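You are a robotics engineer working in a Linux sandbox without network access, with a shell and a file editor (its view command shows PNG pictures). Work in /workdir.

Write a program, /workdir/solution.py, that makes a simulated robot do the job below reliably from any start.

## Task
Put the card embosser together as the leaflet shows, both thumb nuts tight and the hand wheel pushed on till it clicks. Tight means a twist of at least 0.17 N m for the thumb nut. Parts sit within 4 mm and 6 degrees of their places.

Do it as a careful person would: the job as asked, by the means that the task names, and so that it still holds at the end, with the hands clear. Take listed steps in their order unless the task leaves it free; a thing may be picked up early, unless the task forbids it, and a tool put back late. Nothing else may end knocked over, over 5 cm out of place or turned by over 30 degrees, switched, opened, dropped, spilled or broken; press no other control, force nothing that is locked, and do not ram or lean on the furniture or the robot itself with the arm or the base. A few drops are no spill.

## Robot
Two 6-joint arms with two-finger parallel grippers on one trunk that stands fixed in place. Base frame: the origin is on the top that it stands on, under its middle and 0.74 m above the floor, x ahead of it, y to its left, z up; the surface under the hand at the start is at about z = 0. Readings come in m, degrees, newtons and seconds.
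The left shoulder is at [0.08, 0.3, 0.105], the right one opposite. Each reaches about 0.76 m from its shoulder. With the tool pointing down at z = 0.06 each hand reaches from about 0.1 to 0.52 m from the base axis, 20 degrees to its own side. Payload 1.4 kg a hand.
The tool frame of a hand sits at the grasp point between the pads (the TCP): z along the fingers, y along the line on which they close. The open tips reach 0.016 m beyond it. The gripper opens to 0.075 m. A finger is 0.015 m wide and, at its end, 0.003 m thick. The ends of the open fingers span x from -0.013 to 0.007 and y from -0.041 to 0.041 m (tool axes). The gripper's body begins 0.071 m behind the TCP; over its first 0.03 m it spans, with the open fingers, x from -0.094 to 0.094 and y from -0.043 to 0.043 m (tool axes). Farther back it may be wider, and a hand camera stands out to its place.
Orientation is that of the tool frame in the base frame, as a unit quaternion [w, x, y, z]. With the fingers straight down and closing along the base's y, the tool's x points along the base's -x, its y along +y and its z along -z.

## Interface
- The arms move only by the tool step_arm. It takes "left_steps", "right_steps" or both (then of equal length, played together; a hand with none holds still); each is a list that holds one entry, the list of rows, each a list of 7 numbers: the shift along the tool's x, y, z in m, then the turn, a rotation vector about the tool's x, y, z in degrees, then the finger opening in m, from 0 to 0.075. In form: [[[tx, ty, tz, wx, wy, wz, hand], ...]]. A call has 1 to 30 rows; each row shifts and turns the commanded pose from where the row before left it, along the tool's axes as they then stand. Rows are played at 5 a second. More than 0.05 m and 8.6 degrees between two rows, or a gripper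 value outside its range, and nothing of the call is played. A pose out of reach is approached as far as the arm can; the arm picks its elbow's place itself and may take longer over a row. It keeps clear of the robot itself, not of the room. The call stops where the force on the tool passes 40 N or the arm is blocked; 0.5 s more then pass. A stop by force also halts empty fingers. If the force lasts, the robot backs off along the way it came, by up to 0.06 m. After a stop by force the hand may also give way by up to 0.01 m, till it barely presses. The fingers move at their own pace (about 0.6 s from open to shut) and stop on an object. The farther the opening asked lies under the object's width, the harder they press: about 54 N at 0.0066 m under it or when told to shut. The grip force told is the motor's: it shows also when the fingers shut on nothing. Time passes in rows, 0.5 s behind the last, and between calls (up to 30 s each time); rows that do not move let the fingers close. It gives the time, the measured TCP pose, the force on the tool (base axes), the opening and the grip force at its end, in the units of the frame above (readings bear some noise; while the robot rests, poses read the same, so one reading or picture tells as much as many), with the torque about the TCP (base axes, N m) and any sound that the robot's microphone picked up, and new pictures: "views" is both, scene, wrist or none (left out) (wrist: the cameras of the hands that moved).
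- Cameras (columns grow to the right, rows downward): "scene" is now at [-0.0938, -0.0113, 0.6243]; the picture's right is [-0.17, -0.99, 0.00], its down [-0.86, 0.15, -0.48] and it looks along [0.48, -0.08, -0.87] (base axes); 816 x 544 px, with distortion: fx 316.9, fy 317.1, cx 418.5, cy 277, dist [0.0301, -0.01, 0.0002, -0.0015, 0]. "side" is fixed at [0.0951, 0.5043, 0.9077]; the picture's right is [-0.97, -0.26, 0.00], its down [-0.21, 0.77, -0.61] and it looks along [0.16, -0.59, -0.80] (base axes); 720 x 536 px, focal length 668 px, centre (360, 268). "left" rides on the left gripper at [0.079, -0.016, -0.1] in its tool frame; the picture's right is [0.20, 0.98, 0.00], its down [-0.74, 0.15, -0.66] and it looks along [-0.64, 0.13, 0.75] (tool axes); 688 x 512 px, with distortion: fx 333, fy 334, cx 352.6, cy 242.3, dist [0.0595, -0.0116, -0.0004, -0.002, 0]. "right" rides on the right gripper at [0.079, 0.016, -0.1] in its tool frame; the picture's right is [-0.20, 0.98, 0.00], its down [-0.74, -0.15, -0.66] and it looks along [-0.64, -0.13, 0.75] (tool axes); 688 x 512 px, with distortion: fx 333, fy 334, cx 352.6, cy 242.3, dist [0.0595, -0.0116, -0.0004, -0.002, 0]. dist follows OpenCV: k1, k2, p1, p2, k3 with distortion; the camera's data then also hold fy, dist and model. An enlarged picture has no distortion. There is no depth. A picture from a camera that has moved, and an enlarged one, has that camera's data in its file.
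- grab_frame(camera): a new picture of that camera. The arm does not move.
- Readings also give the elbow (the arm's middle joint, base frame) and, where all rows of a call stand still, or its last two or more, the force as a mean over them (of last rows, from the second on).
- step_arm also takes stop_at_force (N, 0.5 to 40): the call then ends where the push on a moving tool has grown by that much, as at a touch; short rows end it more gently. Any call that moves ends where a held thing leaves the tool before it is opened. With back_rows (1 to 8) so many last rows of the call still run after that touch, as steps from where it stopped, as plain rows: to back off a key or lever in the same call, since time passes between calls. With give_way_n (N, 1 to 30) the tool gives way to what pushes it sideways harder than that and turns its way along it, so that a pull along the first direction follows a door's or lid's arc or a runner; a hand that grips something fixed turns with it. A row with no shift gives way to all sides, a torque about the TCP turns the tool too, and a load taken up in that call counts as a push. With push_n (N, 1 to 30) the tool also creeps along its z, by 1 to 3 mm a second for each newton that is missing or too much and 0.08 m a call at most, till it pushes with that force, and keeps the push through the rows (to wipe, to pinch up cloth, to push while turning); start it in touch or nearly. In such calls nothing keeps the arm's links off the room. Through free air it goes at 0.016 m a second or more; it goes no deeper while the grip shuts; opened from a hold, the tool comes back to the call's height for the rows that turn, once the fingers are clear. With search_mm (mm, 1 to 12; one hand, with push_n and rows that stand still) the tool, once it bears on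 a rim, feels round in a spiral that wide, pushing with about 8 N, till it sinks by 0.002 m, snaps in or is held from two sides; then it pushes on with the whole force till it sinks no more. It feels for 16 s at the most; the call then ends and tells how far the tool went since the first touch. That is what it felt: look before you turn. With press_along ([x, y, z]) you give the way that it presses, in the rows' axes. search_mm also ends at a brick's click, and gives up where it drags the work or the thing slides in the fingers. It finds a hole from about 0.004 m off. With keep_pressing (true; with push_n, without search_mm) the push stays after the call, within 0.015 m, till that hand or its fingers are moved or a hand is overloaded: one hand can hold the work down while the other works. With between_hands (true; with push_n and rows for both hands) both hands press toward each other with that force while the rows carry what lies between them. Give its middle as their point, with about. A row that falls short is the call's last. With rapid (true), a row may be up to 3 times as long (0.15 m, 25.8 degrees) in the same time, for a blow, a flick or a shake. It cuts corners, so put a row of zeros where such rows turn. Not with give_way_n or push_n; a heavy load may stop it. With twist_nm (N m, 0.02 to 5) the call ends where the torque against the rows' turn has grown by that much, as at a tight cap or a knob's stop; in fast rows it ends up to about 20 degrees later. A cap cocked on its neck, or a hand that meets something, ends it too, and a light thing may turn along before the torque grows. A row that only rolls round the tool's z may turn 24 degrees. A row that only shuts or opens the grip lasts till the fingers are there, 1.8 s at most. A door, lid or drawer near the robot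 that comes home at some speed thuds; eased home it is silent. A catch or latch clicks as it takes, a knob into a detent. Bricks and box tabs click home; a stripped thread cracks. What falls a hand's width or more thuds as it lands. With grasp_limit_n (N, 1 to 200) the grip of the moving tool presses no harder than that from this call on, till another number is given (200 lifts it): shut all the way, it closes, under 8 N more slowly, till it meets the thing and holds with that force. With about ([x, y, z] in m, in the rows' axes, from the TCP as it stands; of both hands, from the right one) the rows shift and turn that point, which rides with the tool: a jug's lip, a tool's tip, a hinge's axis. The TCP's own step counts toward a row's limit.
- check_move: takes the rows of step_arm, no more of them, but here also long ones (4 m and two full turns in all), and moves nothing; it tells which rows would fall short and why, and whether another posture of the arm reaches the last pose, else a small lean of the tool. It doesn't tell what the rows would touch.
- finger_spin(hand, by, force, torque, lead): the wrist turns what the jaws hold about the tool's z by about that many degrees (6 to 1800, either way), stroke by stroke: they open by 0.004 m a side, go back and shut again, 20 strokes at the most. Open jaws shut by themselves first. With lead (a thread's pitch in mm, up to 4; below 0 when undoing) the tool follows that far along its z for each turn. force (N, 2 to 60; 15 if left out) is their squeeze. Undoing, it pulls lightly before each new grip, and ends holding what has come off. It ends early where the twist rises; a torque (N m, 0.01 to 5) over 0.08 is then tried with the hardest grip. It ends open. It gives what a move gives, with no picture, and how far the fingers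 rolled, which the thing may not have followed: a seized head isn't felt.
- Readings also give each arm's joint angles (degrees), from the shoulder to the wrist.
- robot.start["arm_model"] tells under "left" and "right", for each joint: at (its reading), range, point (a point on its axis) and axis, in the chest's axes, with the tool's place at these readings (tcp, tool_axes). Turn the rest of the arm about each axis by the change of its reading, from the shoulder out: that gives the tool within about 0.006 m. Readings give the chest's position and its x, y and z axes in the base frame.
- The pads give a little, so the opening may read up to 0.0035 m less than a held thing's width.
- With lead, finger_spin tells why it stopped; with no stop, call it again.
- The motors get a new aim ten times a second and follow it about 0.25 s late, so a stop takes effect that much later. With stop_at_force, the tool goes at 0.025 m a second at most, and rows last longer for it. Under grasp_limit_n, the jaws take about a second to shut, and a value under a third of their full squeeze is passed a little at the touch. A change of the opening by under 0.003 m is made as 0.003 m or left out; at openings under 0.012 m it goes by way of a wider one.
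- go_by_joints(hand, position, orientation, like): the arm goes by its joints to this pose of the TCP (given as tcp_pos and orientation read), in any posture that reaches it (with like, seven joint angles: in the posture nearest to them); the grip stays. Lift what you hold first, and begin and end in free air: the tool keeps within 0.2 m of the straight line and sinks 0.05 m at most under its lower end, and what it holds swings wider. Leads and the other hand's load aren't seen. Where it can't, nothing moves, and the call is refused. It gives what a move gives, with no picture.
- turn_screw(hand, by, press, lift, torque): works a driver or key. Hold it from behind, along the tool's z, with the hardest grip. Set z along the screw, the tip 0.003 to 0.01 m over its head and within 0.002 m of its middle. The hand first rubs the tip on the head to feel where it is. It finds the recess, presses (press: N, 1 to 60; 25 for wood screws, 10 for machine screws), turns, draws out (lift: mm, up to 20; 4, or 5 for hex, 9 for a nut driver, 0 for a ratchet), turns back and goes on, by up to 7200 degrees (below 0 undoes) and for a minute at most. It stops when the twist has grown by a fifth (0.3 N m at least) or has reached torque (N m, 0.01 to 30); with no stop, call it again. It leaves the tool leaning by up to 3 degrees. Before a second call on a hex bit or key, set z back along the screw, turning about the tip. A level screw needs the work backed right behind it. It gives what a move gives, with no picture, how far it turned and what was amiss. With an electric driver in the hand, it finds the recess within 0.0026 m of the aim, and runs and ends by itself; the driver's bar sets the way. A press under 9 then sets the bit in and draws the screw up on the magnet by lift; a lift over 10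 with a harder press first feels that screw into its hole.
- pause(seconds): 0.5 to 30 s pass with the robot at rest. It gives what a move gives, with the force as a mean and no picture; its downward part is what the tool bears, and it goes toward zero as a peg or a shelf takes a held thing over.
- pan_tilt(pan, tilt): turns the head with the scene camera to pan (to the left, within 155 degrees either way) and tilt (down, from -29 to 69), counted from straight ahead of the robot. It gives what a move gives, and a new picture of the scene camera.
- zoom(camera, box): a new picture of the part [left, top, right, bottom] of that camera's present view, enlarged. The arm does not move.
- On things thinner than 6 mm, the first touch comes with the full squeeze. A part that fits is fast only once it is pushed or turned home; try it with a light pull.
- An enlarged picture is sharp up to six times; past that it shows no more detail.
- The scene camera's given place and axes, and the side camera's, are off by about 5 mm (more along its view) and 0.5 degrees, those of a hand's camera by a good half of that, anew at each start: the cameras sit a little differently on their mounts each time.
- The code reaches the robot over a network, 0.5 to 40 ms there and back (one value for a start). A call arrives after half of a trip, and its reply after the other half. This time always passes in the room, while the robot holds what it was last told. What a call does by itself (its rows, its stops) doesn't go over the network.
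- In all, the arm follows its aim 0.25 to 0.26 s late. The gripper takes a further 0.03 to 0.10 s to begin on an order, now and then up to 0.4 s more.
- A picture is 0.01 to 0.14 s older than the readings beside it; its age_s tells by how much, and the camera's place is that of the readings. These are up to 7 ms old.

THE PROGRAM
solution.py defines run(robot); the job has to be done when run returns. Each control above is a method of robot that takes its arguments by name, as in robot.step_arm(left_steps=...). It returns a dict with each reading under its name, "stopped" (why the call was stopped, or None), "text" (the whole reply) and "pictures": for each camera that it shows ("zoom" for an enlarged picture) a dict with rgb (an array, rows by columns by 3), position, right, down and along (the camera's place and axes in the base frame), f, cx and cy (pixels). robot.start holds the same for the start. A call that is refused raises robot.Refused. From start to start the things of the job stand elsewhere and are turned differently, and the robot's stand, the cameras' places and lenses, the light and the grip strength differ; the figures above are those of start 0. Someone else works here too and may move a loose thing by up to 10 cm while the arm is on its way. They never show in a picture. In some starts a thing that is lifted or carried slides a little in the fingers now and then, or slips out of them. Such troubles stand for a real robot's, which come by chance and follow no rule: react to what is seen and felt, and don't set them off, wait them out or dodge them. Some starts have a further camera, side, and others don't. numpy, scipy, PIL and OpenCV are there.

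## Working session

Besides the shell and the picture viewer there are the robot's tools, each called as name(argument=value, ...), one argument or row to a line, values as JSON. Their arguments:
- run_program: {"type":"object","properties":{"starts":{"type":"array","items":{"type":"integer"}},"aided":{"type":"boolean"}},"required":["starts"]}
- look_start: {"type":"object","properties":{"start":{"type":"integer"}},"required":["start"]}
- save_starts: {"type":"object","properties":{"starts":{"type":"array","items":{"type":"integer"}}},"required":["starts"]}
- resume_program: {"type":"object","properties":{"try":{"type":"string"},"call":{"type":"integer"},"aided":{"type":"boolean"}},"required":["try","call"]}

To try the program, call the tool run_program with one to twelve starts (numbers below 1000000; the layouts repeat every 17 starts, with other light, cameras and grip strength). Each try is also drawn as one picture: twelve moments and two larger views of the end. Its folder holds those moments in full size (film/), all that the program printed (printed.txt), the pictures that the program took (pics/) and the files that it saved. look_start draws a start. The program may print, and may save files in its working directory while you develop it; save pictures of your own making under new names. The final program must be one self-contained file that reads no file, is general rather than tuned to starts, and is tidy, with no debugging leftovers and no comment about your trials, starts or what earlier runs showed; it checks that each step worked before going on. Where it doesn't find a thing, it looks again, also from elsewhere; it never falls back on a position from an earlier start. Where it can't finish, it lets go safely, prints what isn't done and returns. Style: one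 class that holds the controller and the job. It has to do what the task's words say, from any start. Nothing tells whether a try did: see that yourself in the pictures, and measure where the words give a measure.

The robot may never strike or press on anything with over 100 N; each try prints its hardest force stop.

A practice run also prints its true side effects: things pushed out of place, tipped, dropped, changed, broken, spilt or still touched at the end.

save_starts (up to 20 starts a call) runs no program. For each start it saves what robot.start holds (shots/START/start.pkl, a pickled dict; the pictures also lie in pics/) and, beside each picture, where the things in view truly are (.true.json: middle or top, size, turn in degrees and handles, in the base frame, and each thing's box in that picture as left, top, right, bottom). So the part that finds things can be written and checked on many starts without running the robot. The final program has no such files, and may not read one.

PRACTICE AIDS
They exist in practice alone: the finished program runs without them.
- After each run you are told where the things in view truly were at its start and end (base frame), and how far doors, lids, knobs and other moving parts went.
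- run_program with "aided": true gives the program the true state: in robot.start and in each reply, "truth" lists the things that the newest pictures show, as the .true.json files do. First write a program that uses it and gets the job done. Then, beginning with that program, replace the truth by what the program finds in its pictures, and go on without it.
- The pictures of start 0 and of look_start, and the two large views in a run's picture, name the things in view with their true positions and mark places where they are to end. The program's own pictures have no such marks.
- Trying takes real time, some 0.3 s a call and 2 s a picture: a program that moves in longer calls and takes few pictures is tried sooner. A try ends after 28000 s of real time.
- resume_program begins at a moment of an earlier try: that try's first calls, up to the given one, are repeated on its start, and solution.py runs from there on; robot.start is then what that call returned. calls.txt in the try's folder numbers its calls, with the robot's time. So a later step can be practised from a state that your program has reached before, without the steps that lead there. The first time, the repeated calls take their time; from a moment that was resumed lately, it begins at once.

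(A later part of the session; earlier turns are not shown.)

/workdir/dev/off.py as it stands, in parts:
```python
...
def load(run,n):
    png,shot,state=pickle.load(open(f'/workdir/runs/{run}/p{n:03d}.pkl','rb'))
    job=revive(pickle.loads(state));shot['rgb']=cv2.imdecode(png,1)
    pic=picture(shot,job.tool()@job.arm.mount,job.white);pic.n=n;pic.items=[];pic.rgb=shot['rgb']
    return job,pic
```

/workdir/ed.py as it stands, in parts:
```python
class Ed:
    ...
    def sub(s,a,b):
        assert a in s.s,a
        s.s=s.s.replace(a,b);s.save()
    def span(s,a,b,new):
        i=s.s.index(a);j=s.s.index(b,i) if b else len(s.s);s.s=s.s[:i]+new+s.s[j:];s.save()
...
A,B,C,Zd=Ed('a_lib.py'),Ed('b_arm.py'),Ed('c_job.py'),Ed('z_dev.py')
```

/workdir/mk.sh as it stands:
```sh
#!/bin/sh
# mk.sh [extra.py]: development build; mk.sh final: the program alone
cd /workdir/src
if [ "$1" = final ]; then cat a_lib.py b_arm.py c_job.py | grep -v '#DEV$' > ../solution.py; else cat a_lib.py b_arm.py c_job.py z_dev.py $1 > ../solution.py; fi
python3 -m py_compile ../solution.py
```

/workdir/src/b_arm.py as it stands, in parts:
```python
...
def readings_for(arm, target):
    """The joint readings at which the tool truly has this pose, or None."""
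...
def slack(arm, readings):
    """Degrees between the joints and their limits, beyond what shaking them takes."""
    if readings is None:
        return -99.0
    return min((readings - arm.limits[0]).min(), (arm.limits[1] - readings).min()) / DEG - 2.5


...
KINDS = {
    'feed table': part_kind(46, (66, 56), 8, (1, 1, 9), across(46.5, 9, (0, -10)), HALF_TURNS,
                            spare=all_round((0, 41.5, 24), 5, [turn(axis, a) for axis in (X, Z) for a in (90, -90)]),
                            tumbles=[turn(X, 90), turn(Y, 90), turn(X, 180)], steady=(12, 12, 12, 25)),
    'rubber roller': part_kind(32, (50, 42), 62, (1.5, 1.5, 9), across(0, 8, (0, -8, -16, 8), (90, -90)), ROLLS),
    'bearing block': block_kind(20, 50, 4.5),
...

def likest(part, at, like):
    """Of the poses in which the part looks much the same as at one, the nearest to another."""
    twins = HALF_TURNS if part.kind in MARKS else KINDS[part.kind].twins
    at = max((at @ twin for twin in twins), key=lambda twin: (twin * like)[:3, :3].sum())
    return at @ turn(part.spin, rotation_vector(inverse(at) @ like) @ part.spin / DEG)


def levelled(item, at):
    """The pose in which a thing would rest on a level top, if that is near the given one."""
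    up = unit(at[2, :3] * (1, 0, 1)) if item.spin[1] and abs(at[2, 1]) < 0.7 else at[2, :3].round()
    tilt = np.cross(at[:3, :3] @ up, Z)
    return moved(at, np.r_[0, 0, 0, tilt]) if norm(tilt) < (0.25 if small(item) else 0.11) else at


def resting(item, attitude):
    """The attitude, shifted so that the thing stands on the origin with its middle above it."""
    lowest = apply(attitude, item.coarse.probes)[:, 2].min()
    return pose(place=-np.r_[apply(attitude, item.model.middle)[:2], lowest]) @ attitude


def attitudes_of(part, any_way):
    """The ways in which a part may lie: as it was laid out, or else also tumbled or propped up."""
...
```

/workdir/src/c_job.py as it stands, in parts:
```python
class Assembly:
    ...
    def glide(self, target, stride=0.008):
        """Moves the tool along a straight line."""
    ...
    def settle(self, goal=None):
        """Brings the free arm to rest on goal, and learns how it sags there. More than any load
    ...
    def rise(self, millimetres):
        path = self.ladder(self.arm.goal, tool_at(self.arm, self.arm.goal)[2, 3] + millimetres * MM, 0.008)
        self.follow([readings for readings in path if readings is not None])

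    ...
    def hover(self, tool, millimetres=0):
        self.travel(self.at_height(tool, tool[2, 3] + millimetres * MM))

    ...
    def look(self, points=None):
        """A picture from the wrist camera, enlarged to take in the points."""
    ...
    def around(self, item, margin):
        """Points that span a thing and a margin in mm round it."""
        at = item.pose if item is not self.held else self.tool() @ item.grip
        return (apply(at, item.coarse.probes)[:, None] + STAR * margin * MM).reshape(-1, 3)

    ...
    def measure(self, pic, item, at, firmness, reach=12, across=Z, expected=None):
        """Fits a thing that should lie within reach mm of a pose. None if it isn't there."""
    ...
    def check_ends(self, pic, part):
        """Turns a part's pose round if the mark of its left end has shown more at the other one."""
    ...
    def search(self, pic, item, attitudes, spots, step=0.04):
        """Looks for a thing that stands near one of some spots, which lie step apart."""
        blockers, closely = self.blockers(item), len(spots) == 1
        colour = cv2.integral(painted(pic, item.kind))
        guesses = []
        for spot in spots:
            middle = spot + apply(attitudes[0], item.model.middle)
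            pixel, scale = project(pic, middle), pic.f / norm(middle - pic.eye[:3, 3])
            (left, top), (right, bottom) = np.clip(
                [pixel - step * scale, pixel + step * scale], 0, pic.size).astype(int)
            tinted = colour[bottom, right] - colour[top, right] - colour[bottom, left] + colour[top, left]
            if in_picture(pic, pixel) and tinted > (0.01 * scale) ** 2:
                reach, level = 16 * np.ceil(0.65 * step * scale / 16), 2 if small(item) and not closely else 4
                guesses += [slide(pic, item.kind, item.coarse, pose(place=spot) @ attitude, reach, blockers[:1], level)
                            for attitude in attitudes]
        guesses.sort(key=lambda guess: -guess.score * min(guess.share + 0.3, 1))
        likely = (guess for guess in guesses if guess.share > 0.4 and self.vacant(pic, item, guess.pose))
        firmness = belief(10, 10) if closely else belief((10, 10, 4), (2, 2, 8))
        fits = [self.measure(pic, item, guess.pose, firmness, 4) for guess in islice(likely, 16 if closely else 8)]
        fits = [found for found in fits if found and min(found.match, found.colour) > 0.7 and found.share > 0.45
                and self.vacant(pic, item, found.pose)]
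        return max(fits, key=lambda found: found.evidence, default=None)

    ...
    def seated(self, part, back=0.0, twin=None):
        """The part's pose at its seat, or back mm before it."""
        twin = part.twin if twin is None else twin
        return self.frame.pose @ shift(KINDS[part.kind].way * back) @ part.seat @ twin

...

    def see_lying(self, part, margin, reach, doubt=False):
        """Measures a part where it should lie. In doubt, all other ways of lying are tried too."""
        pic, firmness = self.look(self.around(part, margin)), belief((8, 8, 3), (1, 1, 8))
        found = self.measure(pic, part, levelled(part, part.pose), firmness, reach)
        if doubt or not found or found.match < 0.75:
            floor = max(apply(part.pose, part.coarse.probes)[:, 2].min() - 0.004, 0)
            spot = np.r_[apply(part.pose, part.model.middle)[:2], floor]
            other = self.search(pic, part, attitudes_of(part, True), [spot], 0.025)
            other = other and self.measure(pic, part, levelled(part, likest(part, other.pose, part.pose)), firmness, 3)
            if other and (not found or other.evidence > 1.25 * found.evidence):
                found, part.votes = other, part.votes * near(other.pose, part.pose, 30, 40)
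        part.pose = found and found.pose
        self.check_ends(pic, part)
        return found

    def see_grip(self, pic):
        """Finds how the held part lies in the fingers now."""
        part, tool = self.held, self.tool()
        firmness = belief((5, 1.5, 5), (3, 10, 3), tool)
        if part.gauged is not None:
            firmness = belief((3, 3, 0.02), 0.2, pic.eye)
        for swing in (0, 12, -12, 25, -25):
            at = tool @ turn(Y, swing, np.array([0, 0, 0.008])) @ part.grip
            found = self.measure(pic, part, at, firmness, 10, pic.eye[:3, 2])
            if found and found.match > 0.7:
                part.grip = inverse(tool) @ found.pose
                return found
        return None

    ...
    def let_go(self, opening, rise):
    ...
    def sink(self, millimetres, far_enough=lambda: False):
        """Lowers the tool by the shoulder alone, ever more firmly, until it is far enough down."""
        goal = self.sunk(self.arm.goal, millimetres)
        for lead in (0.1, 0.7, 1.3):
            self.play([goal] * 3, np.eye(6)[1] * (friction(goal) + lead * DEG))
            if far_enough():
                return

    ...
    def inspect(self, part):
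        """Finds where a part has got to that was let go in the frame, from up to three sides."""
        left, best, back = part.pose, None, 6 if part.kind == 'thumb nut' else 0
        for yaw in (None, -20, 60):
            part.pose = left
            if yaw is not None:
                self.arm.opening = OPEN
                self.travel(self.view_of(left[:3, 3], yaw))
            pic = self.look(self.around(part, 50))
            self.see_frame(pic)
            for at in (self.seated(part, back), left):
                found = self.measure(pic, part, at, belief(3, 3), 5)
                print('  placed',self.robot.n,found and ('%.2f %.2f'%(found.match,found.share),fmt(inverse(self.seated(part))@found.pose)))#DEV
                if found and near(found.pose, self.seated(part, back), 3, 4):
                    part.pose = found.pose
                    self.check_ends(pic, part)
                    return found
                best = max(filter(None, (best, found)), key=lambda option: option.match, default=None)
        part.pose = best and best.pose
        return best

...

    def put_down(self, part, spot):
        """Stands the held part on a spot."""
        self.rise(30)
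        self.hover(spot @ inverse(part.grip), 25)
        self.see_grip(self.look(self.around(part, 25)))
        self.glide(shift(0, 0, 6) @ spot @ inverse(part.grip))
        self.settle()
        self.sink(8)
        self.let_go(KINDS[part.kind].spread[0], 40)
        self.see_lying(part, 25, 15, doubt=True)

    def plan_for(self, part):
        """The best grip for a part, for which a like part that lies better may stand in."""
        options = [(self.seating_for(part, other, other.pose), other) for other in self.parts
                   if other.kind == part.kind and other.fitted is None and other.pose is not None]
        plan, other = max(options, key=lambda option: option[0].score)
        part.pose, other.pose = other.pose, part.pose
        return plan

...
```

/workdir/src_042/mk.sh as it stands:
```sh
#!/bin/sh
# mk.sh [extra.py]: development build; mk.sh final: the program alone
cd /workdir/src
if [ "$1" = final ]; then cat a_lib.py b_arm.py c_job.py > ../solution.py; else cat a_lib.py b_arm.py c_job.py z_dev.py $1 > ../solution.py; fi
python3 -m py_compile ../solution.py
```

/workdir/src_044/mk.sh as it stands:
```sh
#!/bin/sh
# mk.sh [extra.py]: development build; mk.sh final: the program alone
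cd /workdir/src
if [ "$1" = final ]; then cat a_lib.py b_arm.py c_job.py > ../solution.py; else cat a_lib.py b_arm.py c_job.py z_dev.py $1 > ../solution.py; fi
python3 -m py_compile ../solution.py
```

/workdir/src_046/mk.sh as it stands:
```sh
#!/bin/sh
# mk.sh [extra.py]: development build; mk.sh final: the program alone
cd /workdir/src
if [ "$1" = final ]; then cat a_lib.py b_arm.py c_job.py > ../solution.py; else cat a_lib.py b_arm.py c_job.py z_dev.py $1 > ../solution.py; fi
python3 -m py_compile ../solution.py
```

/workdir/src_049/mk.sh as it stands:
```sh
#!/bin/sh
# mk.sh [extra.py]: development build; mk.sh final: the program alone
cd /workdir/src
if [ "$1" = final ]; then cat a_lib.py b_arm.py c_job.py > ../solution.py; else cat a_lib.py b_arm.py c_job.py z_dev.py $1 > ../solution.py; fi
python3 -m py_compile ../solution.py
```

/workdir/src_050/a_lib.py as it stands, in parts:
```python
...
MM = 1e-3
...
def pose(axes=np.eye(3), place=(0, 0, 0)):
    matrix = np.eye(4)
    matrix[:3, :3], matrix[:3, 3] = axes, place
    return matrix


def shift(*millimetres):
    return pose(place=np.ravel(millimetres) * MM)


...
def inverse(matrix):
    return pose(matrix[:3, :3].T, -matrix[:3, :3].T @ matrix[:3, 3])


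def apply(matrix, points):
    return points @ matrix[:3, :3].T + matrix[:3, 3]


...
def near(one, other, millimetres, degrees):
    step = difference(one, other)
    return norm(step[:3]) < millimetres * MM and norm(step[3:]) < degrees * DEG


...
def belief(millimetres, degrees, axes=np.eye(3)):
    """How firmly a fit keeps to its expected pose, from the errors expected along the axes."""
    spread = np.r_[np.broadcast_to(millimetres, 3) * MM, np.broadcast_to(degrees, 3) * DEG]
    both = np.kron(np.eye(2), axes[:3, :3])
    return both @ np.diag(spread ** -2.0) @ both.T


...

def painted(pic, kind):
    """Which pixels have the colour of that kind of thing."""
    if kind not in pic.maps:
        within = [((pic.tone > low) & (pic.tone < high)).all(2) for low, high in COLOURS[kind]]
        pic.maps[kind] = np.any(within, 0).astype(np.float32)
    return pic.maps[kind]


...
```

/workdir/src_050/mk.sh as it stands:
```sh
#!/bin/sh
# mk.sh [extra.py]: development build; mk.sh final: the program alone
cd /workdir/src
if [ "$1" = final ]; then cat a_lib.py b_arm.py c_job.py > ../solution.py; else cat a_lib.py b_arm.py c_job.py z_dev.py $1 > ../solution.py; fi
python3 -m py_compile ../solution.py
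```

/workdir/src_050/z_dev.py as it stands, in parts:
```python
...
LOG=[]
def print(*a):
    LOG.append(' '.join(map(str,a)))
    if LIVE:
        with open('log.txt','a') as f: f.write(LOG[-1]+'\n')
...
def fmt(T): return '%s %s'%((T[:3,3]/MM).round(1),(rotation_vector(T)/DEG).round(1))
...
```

View /workdir/v/a.png

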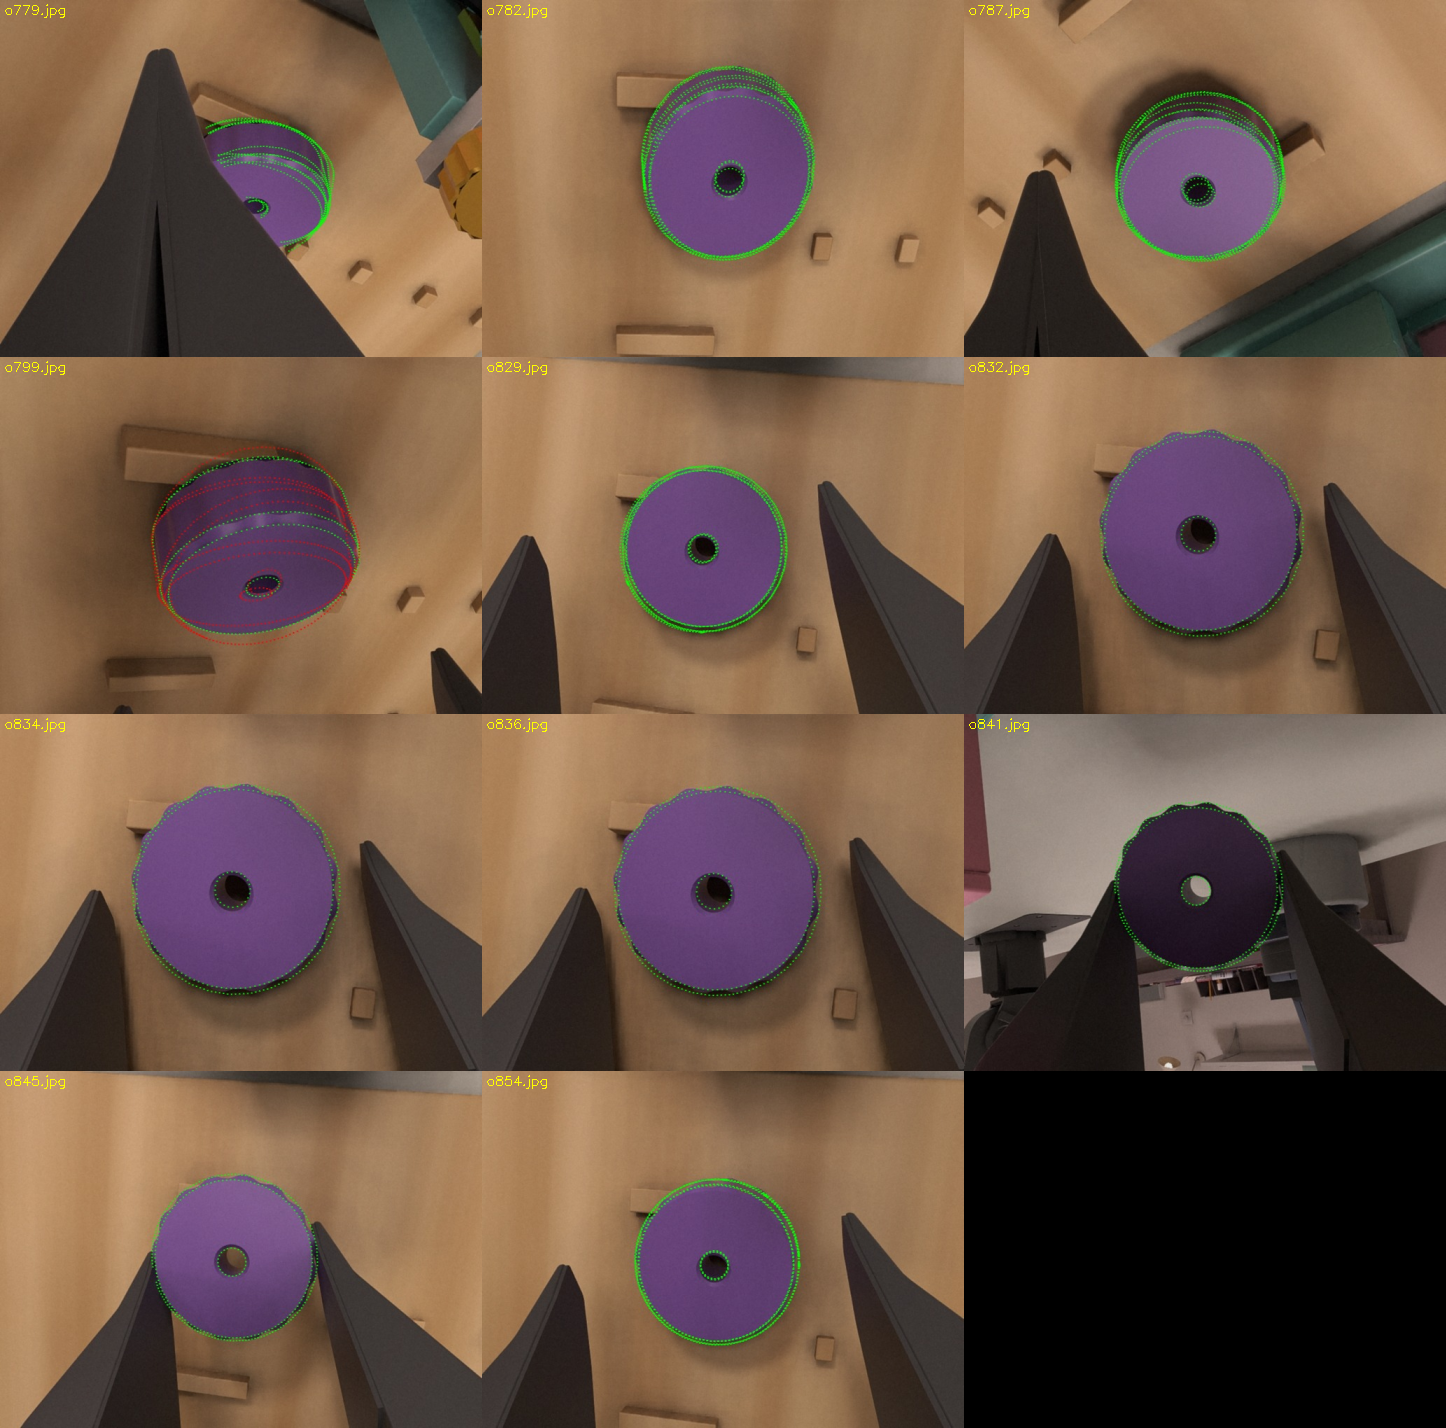

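```bash
cd /workdir && cat > /tmp/e.py <<'EOF'
from ed import *
C.span("    def see_lying(self","    def see_grip(self",'''    def measure_lying(self, pic, part, at, reach):
        """Fits a part as resting level, or as propped up if it may be and that matches far better."""
        firmness, level = belief((8, 8, 3), (1, 1, 8)), levelled(part, at)
        found = self.measure(pic, part, level, firmness, reach)
        return found if near(level, at, 1, 4) else surer(found, self.measure(pic, part, at, firmness, reach))

    def see_lying(self, part, margin, reach, doubt=False):
        """Measures a part where it should lie. In doubt, all other ways of lying are tried too."""
        pic = self.look(self.around(part, margin))
        found = self.measure_lying(pic, part, part.pose, reach)
        if doubt or not found or found.match < 0.75:
            floor = max(apply(part.pose, part.coarse.probes)[:, 2].min() - 0.004, 0)
            spot = np.r_[apply(part.pose, part.model.middle)[:2], floor]
            other = self.search(pic, part, attitudes_of(part, True), [spot], 0.025)
            found = surer(found, other and self.measure_lying(pic, part, likest(part, other.pose, part.pose), 3))
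            part.votes *= bool(found) and near(found.pose, part.pose, 30, 40)
        part.pose = found and found.pose
        self.check_ends(pic, part)
        return found

''')
A.sub("def painted(pic, kind):",'''def surer(first, second):
    """The first of two fits, unless the second has far more to show for it."""
    return second if second and (not first or second.evidence > first.evidence + abs(first.evidence) / 4) else first


def painted(pic, kind):''')
C.sub('''                if found and near(found.pose, self.seated(part, back), 3, 4):
''','''                found = found if found and found.match > 0.7 else None
                if found and found.match > 0.76 and near(found.pose, self.seated(part, back), 3, 4):
''')
C.span("    def put_down(self","    def plan_for(self",'''    def put_down(self, part, spot):
        """Stands the held part on a spot. If it has slid too far for that, it is set down as it hangs."""
        self.rise(30)
        planned = spot @ inverse(part.grip)
        self.hover(planned, 25)
        self.see_grip(self.look(self.around(part, 25)))
        if slack(self.arm, readings_for(self.arm, spot @ inverse(part.grip))) < -1:
            spot = shift(0, 0, (bottom(part, spot) - bottom(part, planned @ part.grip)) / MM) @ planned @ part.grip
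        self.glide(shift(0, 0, 6) @ spot @ inverse(part.grip))
        self.settle()
        self.sink(8)
        self.let_go(KINDS[part.kind].spread[0], 40)
        self.see_lying(part, 25, 15, doubt=True)

''')
B.sub("def likest(part",'''def bottom(item, at):
    return apply(at, item.coarse.probes)[:, 2].min()


def likest(part''')
B.sub('''    lowest = apply(attitude, item.coarse.probes)[:, 2].min()
    return pose(place=-np.r_[apply(attitude, item.model.middle)[:2], lowest]) @ attitude''','''    return pose(place=-np.r_[apply(attitude, item.model.middle)[:2], bottom(item, attitude)]) @ attitude''')
C.sub('''            floor = max(apply(part.pose, part.coarse.probes)[:, 2].min() - 0.004, 0)
            spot = np.r_[apply(part.pose, part.model.middle)[:2], floor]
''','''            spot = np.r_[apply(part.pose, part.model.middle)[:2], max(bottom(part, part.pose) - 0.004, 0)]
''')
C.sub("(left, top), (right, bottom) = np.clip(","(left, top), (right, foot) = np.clip(")
C.sub("tinted = colour[bottom, right] - colour[top, right] - colour[bottom, left] + colour[top, left]","tinted = colour[foot, right] - colour[top, right] - colour[foot, left] + colour[top, left]")
EOF
python3 /tmp/e.py && ./mk.sh && cd dev && cat > t84.py <<'EOF'
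exec(open('off.py').read())
for n in (779,782,787,799,829,832,854):
    job,pic=load('051_start149',n);p=job.parts[10];job.look=lambda *a:pic
    LOG.clear();at=p.pose
    f=job.see_lying(p,20,8,doubt=True)
    print(n,f and ('%.2f'%f.match,fmt(f.pose),'tilt %.1f'%np.degrees(np.arccos(abs(f.pose[2,1])))))
EOF
python3 t84.py
```

```text
   search 779 hand wheel 1.1s match 0.90 colour 1.00 share 0.61 [ 329.7 -163.9   21.4] [-78.   12.6  -8.9]
  votes -0.18
779 ('0.90', '[ 329.9 -164.    21.2] [ 23.1 105.5 129.2]', 'tilt 11.7')
   search 782 hand wheel 1.1s match 0.82 colour 1.00 share 1.00 [ 330.  -170.1   19.4] [100.9   0.3  -0.3]
  votes -0.45
782 ('0.82', '[ 329.9 -170.1   19.4] [100.9   0.7   0.1]', 'tilt 10.9')
   search 787 hand wheel 1.1s match 0.93 colour 1.00 share 1.00 [ 328.7 -174.4   19.2] [100.9 -10.5 -12.7]
  votes 0.66
787 ('0.90', '[ 328.6 -174.5   19.3] [-60.6  74.7 -60.9]', 'tilt 11.6')
   see 799 hand wheel NONE
   search 799 hand wheel 1.2s match 0.91 colour 1.00 share 1.00 [ 328.9 -168.6   19.2] [-78.5   0.1   0.1]
   see 799 hand wheel NONE
  votes 0.93
799 ('0.91', '[ 328.8 -168.5   19.3] [-76.5 -24.9  20.6]', 'tilt 11.6')
   search 829 hand wheel 1.1s match 0.79 colour 1.00 share 1.00 [ 325.6 -171.8   20.6] [-91.5 -14.   33.5]
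  votes 0.65
829 ('0.80', '[ 325.6 -171.8   20.7] [ -28.9  117.4 -130.1]', 'tilt 12.9')
   search 832 hand wheel 1.3s match 0.86 colour 1.00 share 1.00 [ 326.5 -169.7   17.1] [-63.8  71.9 -61.2]
  votes 1.12
832 ('0.82', '[ 326.7 -170.3   17. ] [ -16.7  119.  -118.6]', 'tilt 0.2')
   search 854 hand wheel 1.0s match 0.80 colour 1.00 share 1.00 [ 325.5 -168.5   19.7] [-85.9   0.9   0.9]
  votes 2.45
854 ('0.79', '[ 325.5 -168.8   19.3] [ -15.9  119.4 -118.9]', 'tilt 0.2')
```

```bash
cd /workdir && cp -r src src_052 && ./mk.sh /workdir/dev/x61.py
```

```text
(no output)
```

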